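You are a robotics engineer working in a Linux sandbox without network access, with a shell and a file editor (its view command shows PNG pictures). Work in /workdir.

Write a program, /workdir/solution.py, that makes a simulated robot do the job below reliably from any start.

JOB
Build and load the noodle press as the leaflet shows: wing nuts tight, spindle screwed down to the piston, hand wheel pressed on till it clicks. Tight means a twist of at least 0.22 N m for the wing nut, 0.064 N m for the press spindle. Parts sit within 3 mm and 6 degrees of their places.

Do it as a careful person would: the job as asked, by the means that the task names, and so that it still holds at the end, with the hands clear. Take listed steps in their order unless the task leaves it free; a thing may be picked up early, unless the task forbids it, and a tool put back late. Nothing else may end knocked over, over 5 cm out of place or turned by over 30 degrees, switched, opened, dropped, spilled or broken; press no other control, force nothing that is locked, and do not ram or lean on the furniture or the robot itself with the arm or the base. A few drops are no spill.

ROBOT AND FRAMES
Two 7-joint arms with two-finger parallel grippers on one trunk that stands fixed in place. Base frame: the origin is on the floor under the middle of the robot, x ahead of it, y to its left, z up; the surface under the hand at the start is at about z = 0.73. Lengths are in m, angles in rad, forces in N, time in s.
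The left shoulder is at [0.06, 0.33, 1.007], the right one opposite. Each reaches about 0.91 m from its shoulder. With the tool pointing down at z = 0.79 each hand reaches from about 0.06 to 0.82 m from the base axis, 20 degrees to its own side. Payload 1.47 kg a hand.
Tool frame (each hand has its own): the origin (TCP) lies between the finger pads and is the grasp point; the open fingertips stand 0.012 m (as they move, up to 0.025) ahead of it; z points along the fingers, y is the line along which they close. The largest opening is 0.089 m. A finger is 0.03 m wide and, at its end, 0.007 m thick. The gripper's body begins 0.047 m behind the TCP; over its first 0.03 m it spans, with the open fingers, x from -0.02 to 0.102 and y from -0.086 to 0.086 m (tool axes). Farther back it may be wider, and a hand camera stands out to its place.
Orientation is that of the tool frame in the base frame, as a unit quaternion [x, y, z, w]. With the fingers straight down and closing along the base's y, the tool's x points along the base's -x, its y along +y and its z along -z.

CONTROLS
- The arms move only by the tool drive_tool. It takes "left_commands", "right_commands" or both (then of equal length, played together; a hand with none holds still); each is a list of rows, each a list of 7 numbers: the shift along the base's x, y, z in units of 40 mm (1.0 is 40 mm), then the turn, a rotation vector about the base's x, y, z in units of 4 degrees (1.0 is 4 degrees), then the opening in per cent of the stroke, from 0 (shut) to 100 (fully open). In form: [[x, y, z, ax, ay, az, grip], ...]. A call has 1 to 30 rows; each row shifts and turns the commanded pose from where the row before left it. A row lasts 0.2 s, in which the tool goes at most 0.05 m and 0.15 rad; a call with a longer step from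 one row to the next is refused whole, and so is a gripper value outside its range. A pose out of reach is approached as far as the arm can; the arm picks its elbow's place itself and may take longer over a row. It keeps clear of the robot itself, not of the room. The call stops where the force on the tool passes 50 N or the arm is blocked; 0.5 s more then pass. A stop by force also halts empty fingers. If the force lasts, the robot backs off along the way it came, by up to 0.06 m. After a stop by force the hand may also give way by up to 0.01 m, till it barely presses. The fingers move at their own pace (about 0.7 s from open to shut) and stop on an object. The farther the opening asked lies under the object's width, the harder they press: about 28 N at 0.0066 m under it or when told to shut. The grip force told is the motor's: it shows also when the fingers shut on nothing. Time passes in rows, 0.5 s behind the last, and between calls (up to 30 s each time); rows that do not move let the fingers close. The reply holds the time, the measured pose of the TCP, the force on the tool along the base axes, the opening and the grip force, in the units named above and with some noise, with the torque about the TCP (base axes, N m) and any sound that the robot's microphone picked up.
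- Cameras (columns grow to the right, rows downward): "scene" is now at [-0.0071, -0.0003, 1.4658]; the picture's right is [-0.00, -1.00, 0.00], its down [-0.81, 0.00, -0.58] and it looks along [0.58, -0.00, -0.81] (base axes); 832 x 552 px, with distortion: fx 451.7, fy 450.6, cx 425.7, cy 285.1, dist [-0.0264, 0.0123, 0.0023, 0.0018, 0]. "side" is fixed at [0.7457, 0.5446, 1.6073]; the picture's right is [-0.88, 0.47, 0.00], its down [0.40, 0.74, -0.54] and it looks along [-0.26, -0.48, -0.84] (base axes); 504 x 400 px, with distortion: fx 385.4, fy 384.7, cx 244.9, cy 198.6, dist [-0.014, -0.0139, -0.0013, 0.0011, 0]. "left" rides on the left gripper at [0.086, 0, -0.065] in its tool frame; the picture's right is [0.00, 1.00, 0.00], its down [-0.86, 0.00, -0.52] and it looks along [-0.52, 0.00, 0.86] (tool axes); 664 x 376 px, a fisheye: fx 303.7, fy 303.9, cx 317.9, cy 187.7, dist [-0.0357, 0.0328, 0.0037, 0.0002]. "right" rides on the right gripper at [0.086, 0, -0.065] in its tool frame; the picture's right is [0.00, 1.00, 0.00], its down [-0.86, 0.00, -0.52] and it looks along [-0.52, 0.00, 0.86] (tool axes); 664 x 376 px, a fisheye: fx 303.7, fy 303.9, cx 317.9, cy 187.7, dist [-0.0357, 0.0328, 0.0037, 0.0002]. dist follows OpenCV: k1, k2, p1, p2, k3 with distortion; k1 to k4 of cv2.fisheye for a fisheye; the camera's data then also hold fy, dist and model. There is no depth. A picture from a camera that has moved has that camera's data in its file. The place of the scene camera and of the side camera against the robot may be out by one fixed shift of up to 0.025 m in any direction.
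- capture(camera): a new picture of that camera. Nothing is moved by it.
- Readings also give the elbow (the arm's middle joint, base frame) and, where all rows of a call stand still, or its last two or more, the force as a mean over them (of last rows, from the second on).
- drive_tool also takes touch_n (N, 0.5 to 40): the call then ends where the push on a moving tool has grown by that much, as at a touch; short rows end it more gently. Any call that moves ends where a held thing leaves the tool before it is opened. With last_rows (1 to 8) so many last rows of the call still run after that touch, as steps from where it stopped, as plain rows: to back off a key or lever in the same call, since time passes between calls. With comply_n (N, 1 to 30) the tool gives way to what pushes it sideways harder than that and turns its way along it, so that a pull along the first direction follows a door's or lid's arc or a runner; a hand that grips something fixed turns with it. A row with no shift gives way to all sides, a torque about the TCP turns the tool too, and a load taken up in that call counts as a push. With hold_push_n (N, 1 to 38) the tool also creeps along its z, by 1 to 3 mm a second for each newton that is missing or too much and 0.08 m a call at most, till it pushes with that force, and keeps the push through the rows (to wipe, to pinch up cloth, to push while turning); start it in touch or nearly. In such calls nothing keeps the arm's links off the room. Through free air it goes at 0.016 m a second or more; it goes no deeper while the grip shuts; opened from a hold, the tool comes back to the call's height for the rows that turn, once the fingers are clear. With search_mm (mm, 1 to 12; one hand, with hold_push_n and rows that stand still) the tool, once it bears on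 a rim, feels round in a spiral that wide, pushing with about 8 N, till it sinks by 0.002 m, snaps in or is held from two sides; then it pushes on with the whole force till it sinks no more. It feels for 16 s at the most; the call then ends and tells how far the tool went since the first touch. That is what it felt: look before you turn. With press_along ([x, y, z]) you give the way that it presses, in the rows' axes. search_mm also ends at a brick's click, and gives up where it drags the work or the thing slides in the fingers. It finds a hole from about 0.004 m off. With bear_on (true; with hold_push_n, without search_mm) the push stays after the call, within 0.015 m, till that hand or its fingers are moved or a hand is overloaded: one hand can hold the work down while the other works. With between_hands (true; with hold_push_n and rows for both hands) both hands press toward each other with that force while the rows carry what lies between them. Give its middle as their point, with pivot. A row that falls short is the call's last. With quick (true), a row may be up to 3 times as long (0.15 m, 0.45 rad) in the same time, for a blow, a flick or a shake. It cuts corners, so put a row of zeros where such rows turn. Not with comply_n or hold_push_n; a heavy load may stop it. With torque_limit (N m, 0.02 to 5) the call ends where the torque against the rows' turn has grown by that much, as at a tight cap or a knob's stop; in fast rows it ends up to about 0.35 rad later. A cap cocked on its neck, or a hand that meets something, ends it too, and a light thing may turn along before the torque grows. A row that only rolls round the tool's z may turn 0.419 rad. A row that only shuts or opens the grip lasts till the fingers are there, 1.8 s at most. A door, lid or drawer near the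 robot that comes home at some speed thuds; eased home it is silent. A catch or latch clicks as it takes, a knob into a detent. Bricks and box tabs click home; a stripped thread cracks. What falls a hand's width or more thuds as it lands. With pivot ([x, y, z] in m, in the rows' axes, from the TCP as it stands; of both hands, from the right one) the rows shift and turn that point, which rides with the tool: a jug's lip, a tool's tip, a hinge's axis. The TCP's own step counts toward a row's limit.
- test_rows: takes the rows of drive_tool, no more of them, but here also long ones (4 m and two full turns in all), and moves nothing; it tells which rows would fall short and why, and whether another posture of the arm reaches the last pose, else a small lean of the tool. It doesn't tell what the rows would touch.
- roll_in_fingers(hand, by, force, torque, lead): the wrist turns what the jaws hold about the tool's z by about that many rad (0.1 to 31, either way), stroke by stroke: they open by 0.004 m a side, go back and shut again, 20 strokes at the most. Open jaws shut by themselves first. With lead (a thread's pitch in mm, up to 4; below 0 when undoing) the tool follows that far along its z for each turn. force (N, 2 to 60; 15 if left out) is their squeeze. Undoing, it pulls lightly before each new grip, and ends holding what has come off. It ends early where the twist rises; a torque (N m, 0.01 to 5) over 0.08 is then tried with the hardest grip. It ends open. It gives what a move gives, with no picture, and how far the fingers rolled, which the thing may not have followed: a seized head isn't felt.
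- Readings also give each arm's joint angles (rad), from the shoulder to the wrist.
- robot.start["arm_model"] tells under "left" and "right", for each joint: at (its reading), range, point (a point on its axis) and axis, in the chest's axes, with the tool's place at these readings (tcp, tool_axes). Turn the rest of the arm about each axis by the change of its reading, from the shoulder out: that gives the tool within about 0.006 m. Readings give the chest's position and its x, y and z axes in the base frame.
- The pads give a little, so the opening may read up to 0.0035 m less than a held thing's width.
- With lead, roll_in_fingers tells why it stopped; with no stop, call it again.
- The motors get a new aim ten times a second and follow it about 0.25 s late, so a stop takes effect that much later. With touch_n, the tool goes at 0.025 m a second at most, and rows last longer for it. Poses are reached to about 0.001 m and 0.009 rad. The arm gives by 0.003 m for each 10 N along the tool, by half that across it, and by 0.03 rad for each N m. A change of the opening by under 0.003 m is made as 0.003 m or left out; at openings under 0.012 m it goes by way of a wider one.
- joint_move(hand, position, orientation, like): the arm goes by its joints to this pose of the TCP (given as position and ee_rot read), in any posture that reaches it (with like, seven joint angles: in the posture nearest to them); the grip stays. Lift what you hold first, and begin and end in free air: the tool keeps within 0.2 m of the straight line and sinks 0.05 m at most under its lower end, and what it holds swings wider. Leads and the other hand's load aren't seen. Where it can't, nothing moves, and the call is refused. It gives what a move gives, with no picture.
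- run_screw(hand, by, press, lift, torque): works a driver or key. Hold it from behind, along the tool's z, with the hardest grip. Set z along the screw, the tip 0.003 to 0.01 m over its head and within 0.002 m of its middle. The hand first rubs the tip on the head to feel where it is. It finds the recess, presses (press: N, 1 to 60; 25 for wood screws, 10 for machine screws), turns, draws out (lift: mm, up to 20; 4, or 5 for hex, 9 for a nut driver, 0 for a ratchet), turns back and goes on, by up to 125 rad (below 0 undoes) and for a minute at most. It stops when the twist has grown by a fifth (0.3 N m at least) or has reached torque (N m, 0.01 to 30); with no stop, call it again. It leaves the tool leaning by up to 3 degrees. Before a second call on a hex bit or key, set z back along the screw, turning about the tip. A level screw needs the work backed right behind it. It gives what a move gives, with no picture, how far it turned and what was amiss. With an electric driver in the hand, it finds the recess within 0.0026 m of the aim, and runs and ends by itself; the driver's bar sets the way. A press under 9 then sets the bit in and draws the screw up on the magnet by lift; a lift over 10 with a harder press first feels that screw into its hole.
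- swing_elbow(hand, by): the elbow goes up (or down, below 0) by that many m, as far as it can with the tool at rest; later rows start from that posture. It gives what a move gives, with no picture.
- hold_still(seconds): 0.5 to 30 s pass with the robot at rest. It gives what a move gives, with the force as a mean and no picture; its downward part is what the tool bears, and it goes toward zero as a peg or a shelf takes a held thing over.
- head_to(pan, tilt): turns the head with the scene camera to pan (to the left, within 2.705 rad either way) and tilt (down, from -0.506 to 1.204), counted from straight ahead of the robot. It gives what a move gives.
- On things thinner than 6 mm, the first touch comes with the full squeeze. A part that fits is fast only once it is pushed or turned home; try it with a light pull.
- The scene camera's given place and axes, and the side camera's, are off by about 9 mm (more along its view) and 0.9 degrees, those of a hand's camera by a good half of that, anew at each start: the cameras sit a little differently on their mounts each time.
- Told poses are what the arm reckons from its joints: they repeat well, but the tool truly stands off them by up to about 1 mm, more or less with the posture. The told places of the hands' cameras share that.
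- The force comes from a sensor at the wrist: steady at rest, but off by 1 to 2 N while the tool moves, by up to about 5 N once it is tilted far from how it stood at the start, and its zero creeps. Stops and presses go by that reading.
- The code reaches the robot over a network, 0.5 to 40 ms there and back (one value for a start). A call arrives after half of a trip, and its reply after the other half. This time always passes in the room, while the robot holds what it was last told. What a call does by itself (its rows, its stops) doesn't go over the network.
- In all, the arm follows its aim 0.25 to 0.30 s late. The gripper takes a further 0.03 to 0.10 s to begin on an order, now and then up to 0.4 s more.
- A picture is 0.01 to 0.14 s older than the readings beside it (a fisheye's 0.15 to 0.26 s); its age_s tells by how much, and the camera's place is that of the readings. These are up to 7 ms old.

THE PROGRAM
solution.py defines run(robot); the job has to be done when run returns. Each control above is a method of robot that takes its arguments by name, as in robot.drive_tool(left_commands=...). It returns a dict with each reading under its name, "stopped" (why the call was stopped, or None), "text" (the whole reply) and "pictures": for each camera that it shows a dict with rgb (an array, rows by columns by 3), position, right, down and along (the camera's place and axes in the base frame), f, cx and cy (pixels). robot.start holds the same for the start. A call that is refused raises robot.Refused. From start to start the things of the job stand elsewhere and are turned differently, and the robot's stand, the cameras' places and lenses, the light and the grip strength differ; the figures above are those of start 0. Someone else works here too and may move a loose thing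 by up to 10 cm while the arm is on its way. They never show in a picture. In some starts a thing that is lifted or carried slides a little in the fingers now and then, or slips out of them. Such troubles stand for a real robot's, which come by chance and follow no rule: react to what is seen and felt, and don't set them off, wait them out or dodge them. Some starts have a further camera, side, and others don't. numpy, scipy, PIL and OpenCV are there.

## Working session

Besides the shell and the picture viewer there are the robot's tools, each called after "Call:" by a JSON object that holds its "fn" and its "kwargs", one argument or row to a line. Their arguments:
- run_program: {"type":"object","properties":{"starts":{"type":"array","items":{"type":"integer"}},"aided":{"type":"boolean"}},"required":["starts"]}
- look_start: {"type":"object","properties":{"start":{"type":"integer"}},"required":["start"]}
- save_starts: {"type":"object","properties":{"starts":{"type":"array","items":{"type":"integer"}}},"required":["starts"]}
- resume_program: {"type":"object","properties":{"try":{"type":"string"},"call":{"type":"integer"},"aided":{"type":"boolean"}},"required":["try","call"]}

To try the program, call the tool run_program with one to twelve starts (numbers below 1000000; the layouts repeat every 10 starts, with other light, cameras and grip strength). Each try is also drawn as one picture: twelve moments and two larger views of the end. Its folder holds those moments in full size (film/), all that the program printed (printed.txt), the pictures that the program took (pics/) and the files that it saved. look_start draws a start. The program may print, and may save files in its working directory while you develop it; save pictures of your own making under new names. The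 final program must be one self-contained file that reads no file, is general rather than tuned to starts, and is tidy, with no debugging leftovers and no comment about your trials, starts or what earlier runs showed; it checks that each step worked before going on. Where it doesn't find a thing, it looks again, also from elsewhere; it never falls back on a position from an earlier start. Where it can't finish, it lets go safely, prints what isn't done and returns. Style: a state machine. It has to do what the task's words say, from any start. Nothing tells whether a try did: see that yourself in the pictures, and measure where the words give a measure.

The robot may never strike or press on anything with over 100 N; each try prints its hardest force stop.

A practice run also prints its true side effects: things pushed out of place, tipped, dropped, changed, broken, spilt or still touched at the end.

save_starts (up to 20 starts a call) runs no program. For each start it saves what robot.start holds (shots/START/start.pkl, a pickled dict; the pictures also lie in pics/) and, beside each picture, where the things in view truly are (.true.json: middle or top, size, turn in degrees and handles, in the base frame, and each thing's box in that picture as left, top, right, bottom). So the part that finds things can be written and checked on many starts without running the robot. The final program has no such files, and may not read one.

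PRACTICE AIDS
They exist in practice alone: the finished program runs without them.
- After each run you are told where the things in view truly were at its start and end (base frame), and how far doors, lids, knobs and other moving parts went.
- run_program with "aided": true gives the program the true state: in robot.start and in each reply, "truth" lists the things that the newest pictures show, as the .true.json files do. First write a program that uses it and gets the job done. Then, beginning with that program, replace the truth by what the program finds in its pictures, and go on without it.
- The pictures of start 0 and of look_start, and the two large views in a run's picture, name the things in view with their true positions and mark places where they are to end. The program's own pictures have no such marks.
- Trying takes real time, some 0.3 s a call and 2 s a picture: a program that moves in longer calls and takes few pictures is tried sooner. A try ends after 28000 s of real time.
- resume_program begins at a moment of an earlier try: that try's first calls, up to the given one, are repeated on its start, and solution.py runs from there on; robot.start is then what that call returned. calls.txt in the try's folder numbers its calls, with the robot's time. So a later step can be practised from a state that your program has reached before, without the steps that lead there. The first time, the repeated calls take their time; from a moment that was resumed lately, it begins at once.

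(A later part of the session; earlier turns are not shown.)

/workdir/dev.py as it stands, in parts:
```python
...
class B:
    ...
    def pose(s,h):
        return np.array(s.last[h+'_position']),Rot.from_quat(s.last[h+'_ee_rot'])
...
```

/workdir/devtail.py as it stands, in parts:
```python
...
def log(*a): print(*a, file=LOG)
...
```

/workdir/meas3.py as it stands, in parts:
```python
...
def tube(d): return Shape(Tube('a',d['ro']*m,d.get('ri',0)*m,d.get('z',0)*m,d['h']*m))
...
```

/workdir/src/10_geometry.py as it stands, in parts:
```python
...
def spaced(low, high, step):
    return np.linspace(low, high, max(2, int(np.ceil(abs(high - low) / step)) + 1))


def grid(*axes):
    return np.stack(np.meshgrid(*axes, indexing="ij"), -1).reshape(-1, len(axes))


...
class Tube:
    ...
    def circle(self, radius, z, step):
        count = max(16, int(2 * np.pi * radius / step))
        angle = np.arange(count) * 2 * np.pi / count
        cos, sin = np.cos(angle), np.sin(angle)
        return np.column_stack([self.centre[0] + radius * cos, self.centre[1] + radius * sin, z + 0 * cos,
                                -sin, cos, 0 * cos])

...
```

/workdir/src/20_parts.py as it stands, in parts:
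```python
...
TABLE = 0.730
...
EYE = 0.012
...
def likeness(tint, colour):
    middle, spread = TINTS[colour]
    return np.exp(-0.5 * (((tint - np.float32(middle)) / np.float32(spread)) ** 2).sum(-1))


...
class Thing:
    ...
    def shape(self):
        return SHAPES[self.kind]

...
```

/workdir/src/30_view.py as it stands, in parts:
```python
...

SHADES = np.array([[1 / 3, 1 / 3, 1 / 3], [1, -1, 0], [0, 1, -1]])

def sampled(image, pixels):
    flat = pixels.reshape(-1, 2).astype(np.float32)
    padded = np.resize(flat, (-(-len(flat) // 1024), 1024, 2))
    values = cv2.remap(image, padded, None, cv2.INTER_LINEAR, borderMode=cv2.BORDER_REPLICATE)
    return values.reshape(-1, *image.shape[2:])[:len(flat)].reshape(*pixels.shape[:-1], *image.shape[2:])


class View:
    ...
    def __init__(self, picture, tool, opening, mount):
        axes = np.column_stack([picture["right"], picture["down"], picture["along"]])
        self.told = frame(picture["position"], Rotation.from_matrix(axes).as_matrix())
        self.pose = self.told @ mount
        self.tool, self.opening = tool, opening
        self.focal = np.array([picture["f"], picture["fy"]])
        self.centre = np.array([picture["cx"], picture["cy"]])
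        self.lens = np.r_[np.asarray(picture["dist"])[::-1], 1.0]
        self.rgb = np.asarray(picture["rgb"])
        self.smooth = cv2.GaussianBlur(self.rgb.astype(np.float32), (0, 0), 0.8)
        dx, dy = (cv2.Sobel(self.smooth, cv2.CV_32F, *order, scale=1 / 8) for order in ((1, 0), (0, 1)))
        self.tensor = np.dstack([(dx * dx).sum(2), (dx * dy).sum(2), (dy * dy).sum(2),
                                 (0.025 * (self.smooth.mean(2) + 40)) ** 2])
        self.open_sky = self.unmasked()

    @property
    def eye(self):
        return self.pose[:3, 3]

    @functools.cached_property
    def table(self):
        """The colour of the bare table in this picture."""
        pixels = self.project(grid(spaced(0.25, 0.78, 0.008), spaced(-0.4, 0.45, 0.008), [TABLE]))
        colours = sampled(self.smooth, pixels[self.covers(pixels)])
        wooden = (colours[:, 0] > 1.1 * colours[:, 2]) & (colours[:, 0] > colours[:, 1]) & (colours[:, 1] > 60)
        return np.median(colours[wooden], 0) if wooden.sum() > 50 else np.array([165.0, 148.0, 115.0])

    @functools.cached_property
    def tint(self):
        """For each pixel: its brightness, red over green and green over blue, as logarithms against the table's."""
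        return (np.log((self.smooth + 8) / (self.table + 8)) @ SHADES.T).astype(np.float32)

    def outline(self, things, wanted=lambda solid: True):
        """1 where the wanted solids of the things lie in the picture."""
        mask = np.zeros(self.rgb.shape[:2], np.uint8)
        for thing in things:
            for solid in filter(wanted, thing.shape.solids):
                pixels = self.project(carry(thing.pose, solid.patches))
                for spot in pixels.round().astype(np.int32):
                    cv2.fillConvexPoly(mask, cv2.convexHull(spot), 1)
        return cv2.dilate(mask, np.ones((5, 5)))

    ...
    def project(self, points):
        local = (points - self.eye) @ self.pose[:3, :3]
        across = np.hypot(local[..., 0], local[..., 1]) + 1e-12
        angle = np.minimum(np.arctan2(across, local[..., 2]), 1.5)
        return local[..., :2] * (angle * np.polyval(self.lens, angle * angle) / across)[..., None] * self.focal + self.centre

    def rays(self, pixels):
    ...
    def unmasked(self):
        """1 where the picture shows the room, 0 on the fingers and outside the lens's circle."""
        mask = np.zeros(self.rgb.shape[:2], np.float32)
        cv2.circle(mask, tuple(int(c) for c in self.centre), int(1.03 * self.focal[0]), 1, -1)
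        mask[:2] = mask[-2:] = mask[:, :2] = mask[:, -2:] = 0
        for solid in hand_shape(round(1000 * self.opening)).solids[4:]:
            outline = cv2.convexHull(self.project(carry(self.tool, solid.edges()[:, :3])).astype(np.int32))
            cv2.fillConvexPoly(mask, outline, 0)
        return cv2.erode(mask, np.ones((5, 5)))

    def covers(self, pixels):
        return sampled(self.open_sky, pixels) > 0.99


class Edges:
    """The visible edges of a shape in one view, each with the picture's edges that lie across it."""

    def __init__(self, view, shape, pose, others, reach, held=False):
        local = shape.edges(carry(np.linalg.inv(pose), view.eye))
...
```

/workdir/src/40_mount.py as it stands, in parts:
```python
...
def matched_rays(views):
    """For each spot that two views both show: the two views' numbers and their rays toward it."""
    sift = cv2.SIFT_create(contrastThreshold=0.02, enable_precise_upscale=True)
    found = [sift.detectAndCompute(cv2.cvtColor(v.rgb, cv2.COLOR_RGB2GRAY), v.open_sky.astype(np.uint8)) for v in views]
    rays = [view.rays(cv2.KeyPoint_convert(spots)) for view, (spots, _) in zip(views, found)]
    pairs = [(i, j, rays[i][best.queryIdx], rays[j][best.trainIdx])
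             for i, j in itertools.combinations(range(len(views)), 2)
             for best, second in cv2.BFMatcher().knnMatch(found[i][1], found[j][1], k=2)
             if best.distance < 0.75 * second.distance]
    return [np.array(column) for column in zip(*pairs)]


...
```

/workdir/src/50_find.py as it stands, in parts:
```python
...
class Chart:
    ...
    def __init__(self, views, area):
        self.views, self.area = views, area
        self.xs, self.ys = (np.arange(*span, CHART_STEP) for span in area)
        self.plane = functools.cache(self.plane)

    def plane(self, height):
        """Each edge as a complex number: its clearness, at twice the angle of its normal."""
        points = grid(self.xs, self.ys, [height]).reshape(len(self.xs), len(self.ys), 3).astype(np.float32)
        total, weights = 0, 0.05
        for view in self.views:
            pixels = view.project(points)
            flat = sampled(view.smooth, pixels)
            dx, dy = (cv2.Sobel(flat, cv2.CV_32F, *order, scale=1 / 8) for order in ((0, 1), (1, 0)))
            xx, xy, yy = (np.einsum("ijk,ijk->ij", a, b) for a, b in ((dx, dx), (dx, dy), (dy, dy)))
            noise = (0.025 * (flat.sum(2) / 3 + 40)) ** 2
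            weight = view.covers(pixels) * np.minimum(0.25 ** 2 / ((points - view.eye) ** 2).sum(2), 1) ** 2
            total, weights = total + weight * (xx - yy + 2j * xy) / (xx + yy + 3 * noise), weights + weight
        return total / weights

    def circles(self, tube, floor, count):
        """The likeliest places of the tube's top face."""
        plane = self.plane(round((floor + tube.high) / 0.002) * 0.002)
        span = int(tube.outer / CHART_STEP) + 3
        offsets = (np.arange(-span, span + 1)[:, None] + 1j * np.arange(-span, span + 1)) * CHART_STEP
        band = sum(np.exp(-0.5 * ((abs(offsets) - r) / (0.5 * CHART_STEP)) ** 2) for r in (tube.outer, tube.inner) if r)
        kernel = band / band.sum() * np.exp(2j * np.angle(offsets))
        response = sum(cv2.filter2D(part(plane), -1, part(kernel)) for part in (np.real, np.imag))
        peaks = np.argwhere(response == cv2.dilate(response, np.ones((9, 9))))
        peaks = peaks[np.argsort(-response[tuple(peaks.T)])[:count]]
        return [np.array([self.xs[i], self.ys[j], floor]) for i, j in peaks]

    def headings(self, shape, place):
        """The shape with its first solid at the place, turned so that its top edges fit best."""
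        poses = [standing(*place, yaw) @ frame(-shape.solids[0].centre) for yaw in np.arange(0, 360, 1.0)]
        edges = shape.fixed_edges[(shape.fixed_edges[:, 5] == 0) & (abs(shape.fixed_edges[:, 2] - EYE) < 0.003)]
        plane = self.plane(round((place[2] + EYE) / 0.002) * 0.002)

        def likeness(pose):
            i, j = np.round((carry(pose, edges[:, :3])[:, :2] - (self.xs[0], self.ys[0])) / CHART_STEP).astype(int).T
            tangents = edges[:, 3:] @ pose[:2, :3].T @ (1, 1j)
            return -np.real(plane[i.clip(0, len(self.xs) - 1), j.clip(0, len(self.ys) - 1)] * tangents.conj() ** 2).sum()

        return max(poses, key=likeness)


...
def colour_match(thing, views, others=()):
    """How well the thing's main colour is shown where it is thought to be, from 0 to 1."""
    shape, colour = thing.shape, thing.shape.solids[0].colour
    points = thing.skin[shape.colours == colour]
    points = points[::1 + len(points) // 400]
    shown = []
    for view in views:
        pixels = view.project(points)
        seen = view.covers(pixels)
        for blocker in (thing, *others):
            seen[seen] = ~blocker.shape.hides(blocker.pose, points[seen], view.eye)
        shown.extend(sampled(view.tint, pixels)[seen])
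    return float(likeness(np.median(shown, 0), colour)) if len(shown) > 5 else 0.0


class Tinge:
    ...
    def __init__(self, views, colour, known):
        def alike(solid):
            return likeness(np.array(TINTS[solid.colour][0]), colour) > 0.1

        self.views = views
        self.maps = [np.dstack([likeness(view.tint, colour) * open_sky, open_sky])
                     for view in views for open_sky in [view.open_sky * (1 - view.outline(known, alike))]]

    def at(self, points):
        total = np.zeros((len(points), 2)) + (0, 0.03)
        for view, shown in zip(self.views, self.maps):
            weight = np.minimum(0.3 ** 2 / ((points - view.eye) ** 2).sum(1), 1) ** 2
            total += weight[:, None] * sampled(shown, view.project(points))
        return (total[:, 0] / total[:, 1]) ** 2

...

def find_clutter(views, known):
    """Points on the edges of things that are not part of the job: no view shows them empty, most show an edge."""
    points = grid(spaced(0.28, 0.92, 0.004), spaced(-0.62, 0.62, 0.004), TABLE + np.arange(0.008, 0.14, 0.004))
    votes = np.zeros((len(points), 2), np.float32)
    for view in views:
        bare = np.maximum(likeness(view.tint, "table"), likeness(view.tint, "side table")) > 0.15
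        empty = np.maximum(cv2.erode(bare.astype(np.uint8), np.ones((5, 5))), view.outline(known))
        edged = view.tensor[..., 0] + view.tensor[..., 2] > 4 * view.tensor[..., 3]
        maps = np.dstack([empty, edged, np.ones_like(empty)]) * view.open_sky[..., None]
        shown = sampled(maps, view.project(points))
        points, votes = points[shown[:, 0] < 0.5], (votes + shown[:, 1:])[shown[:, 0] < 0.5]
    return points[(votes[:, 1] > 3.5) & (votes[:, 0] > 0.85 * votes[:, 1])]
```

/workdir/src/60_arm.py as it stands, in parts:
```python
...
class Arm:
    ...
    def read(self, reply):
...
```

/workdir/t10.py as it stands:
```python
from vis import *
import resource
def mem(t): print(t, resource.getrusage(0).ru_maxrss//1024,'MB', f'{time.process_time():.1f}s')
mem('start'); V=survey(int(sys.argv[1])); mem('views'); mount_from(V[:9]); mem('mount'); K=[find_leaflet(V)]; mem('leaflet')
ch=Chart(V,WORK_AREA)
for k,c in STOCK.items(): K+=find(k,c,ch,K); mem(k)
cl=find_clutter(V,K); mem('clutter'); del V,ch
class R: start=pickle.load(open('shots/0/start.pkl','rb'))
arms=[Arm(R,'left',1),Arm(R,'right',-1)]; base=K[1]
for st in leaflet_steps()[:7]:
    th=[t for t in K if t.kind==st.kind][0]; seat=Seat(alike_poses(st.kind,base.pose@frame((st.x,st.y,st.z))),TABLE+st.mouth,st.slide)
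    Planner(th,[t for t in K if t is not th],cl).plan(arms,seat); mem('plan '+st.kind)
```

View /workdir/tmp/a.png

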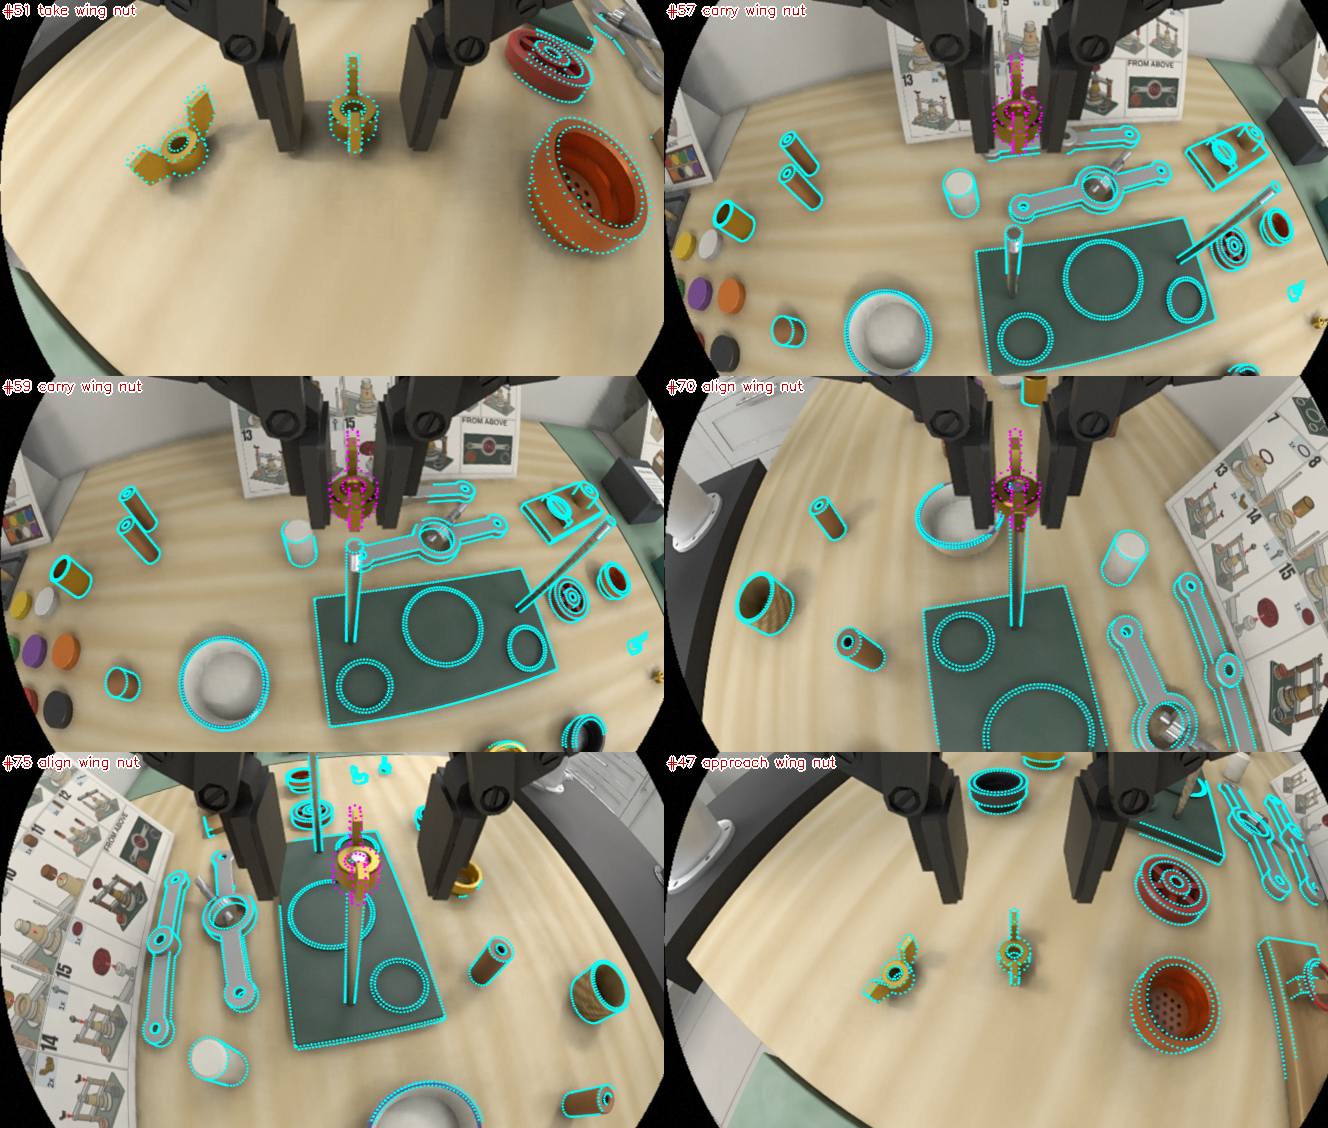

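```bash
cd /workdir
python3 - <<'E'
p='src/30_view.py'; s=open(p).read()
s=s.replace('''    return values.reshape(-1, *image.shape[2:])[:len(flat)].reshape(*pixels.shape[:-1], *image.shape[2:])
''','''    return values.reshape(-1, *image.shape[2:])[:len(flat)].reshape(*pixels.shape[:-1], *image.shape[2:]).astype(np.float32)


def as_bytes(*shares):
    return (255 * np.dstack(shares) + 0.5).astype(np.uint8)
''')
s=s.replace('''        self.smooth = cv2.GaussianBlur(self.rgb.astype(np.float32), (0, 0), 0.8)
        dx, dy = (cv2.Sobel(self.smooth, cv2.CV_32F, *order, scale=1 / 8) for order in ((1, 0), (0, 1)))
        self.tensor = np.dstack([(dx * dx).sum(2), (dx * dy).sum(2), (dy * dy).sum(2),
                                 (0.025 * (self.smooth.mean(2) + 40)) ** 2])
''','''        smooth = cv2.GaussianBlur(self.rgb.astype(np.float32), (0, 0), 0.8)
        dx, dy = (cv2.Sobel(smooth, cv2.CV_32F, *order, scale=1 / 8) for order in ((1, 0), (0, 1)))
        tensor = np.dstack([(dx * dx).sum(2), (dx * dy).sum(2), (dy * dy).sum(2), (0.025 * (smooth.mean(2) + 40)) ** 2])
        self.tensor = (tensor * np.minimum(8, 32000 / (tensor[..., 0] + tensor[..., 2] + 1))[..., None]).round().astype(np.int16)
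        self.smooth = smooth.round().astype(np.uint8)
''')
s=s.replace('''    @functools.cached_property
    def tint(self):
        """For each pixel: its brightness, red over green and green over blue, as logarithms against the table's."""
        return (np.log((self.smooth + 8) / (self.table + 8)) @ SHADES.T).astype(np.float32)
''','''    def tint(self, colours):
        """For each colour: its brightness, red over green and green over blue, as logarithms against the table's."""
        return np.log((colours + np.float32(8)) / np.float32(self.table + 8)) @ SHADES.T
''')
s=s.replace("SHADES = np.array(","SHADES = np.float32(")
s=s.replace('''        mask = np.zeros(self.rgb.shape[:2], np.float32)
        cv2.circle(mask, tuple(int(c) for c in self.centre), int(1.03 * self.focal[0]), 1, -1)''','''        mask = np.zeros(self.rgb.shape[:2], np.uint8)
        cv2.circle(mask, tuple(int(c) for c in self.centre), int(1.03 * self.focal[0]), 1, -1)''')
s=s.replace('''        local = (points - self.eye) @ self.pose[:3, :3]
        across = np.hypot(local[..., 0], local[..., 1]) + 1e-12
        angle = np.minimum(np.arctan2(across, local[..., 2]), 1.5)
        return local[..., :2] * (angle * np.polyval(self.lens, angle * angle) / across)[..., None] * self.focal + self.centre
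''','''        eye, axes, lens, focal, centre = (values.astype(points.dtype) for values in
                                          (self.eye, self.pose[:3, :3], self.lens, self.focal, self.centre))
        local = (points - eye) @ axes
        across = np.hypot(local[..., 0], local[..., 1]) + 1e-12
        angle = np.minimum(np.arctan2(across, local[..., 2]), 1.5)
        return local[..., :2] * (angle * np.polyval(lens, angle * angle) / across)[..., None] * focal + centre
''')
open(p,'w').write(s)

p='src/40_mount.py'; s=open(p).read()
s=s.replace("v.open_sky.astype(np.uint8)","v.open_sky")
open(p,'w').write(s)

p='src/50_find.py'; s=open(p).read()
s=s.replace("np.minimum(0.25 ** 2 / ((points - view.eye) ** 2).sum(2), 1) ** 2","view.nearness(points, 0.25)")
s=s.replace("weight = np.minimum(0.3 ** 2 / ((points - view.eye) ** 2).sum(1), 1) ** 2\n            total += weight[:, None] * sampled(shown, view.project(points))","total += view.nearness(points, 0.3)[:, None] * sampled(shown, view.project(points)) / 255")
s=s.replace("shown.extend(sampled(view.tint, pixels)[seen])","shown.extend(view.tint(sampled(view.smooth, pixels)[seen]))")
s=s.replace("self.maps = [np.dstack([likeness(view.tint, colour) * open_sky, open_sky])","self.maps = [as_bytes(likeness(view.tint(view.smooth), colour) * open_sky, open_sky)")
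s=s.replace("        total = np.zeros((len(points), 2)) + (0, 0.03)\n","        points, total = np.float32(points), np.tile(np.float32((0, 0.03)), (len(points), 1))\n")
s=s.replace("self.plane = functools.cache(self.plane)","self.planes = {}")
s=s.replace('''        points = grid(self.xs, self.ys, [height]).reshape(len(self.xs), len(self.ys), 3).astype(np.float32)
        total, weights = 0, 0.05
''','''        level = round(height / 0.002)
        if level not in self.planes:
            self.planes[level] = np.vstack([self.strip(self.xs[first:first + 120], level * 0.002)
                                            for first in range(0, len(self.xs), 120)])
        return self.planes[level]

    def strip(self, xs, height):
        points = grid(xs, self.ys, [height]).reshape(len(xs), len(self.ys), 3).astype(np.float32)
        total, weights = 0, 0.05
''')
s=s.replace("self.plane(round((floor + tube.high) / 0.002) * 0.002)","self.plane(floor + tube.high)").replace("self.plane(round((place[2] + EYE) / 0.002) * 0.002)","self.plane(place[2] + EYE)")
a=s.index("def find_clutter")
s=s[:a]+'''def find_clutter(views, known):
    """Points on the edges of things that are not part of the job: no view shows them empty, most show an edge."""
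    maps = []
    for view in views:
        tint = view.tint(view.smooth)
        bare = np.maximum(likeness(tint, "table"), likeness(tint, "side table")) > 0.15
        empty = np.maximum(cv2.erode(bare.astype(np.uint8), np.ones((5, 5))), view.outline(known))
        edged = view.tensor[..., 0] + view.tensor[..., 2] > 4 * view.tensor[..., 3]
        maps.append(np.dstack([empty, edged, np.ones_like(empty)]) * view.open_sky[..., None])
    found = []
    for height in TABLE + np.arange(0.008, 0.14, 0.004):
        points = np.float32(grid(spaced(0.28, 0.92, 0.004), spaced(-0.62, 0.62, 0.004), [height]))
        votes = np.zeros((len(points), 2), np.float32)
        for view, shown in zip(views, maps):
            if len(points):
                shown = sampled(shown, view.project(points))
                points, votes = points[shown[:, 0] < 0.5], (votes + shown[:, 1:])[shown[:, 0] < 0.5]
        found.append(points[(votes[:, 1] > 3.5) & (votes[:, 0] > 0.85 * votes[:, 1])])
    return np.vstack(found)


'''
open(p,'w').write(s)
p='src/30_view.py'; s=open(p).read()
s=s.replace('''    def covers(self, pixels):
        return sampled(self.open_sky, pixels) > 0.99
''','''    def covers(self, pixels):
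        return sampled(self.open_sky, pixels) > 0.5

    def nearness(self, points, distance):
        """A weight for each point: 1 up to the distance from the camera, falling quickly beyond."""
        away = points - np.float32(self.eye)
        return np.minimum(distance ** 2 / np.einsum("...i,...i", away, away), 1) ** 2
''')
open(p,'w').write(s)
p='src/20_parts.py'; s=open(p).read()
s=s.replace('''    return np.exp(-0.5 * (((tint - np.float32(middle)) / np.float32(spread)) ** 2).sum(-1))''','''    return np.exp((tint - np.float32(middle)) ** 2 @ (-0.5 / np.float32(spread) ** 2))''')
open(p,'w').write(s)
E
export OMP_NUM_THREADS=1 OPENBLAS_NUM_THREADS=1; python3 t10.py 3 | tr '\n' ';'; cat t6.py
```

```text
start 102 MB 0.4s;views 188 MB 0.9s;mount 230 MB 1.9s;leaflet 237 MB 4.6s;base 237 MB 7.0s;stand 237 MB 8.2s;yoke 237 MB 8.9s;bridge 237 MB 10.1s;bowl 237 MB 11.0s;sieve 237 MB 11.8s;brass die 237 MB 12.6s;copper die 237 MB 13.0s;black die 237 MB 13.3s;wheel 237 MB 14.2s;seal 237 MB 16.1s;barrel 237 MB 17.0s;long pillar 237 MB 18.0s;short pillar 237 MB 18.3s;piston 237 MB 18.6s;dough 285 MB 20.4s;wing nut 285 MB 22.3s;spindle 285 MB 26.1s;clutter 285 MB 26.9s;plan bowl 285 MB 27.1s;plan copper die 285 MB 27.3s;plan black die 285 MB 27.4s;plan sieve 285 MB 27.5s;plan short pillar 285 MB 30.7s;plan short pillar 285 MB 34.0s;plan yoke 285 MB 34.5s;from vis import *
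np.set_printoptions(precision=2,suppress=True)
KINDS={'base':1,'stand':1,'yoke':1,'bridge':1,'bowl':1,'sieve':1,'brass die':1,'copper die':1,'black die':1,'wheel':1,'seal':1,'barrel':1,'long pillar':2,'short pillar':2,'piston':1,'dough':1,'wing nut':2,'spindle':1}
W={}
for i in map(int,sys.argv[2:]):
    V=survey(i); T=truth(i); t=time.time(); K=[find_leaflet(V)]; C=Chart(V,WORK_AREA); out=[]
    for k,n in KINDS.items():
        F=find(k,n,C,K); K+=F
        if len(F)<n: out.append(f'MISSING {k}')
        for f in F:
            tr=[gap(q,f.pose) for n,q in T if n==k]
            out.append(f'{k[:6]} {f.score:.2f}'+(' WRONG' if tr and min(tr)>0.004 else ''))
            if k in('spindle','wheel','stand'):
                v=best_views(V,f.middle)[0]; out.append(str(np.median(sampled(v.tint,v.project(f.skin)),0)))
    cl=find_clutter(V,K); W[i]=([(f.kind,f.pose) for f in K],cl)
    print(i,*out,'tilt',round(tilt_of(K[-1].pose)),len(cl),round(time.time()-t),flush=True)
pickle.dump(W,open(f'tmp/worlds{sys.argv[1]}.pkl','wb'))
```

```bash
cd /workdir && wc -l src/*.py devtail.py && ls runs | tail -20
```

```text
   12 src/00_head.py
  236 src/10_geometry.py
  134 src/20_parts.py
  189 src/30_view.py
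   66 src/40_mount.py
  218 src/50_find.py
  155 src/60_arm.py
  300 src/70_plan.py
   63 src/80_steps.py
  400 src/90_job.py
   94 devtail.py
 1867 total
005_start7
005_start8
005_start9
006_start0
007_start0
008_start0
008_start5
009_start0
010_start0
010_start1
010_start11
010_start15
010_start2
010_start3
010_start4
010_start5
010_start6
010_start7
010_start8
010_start9
```

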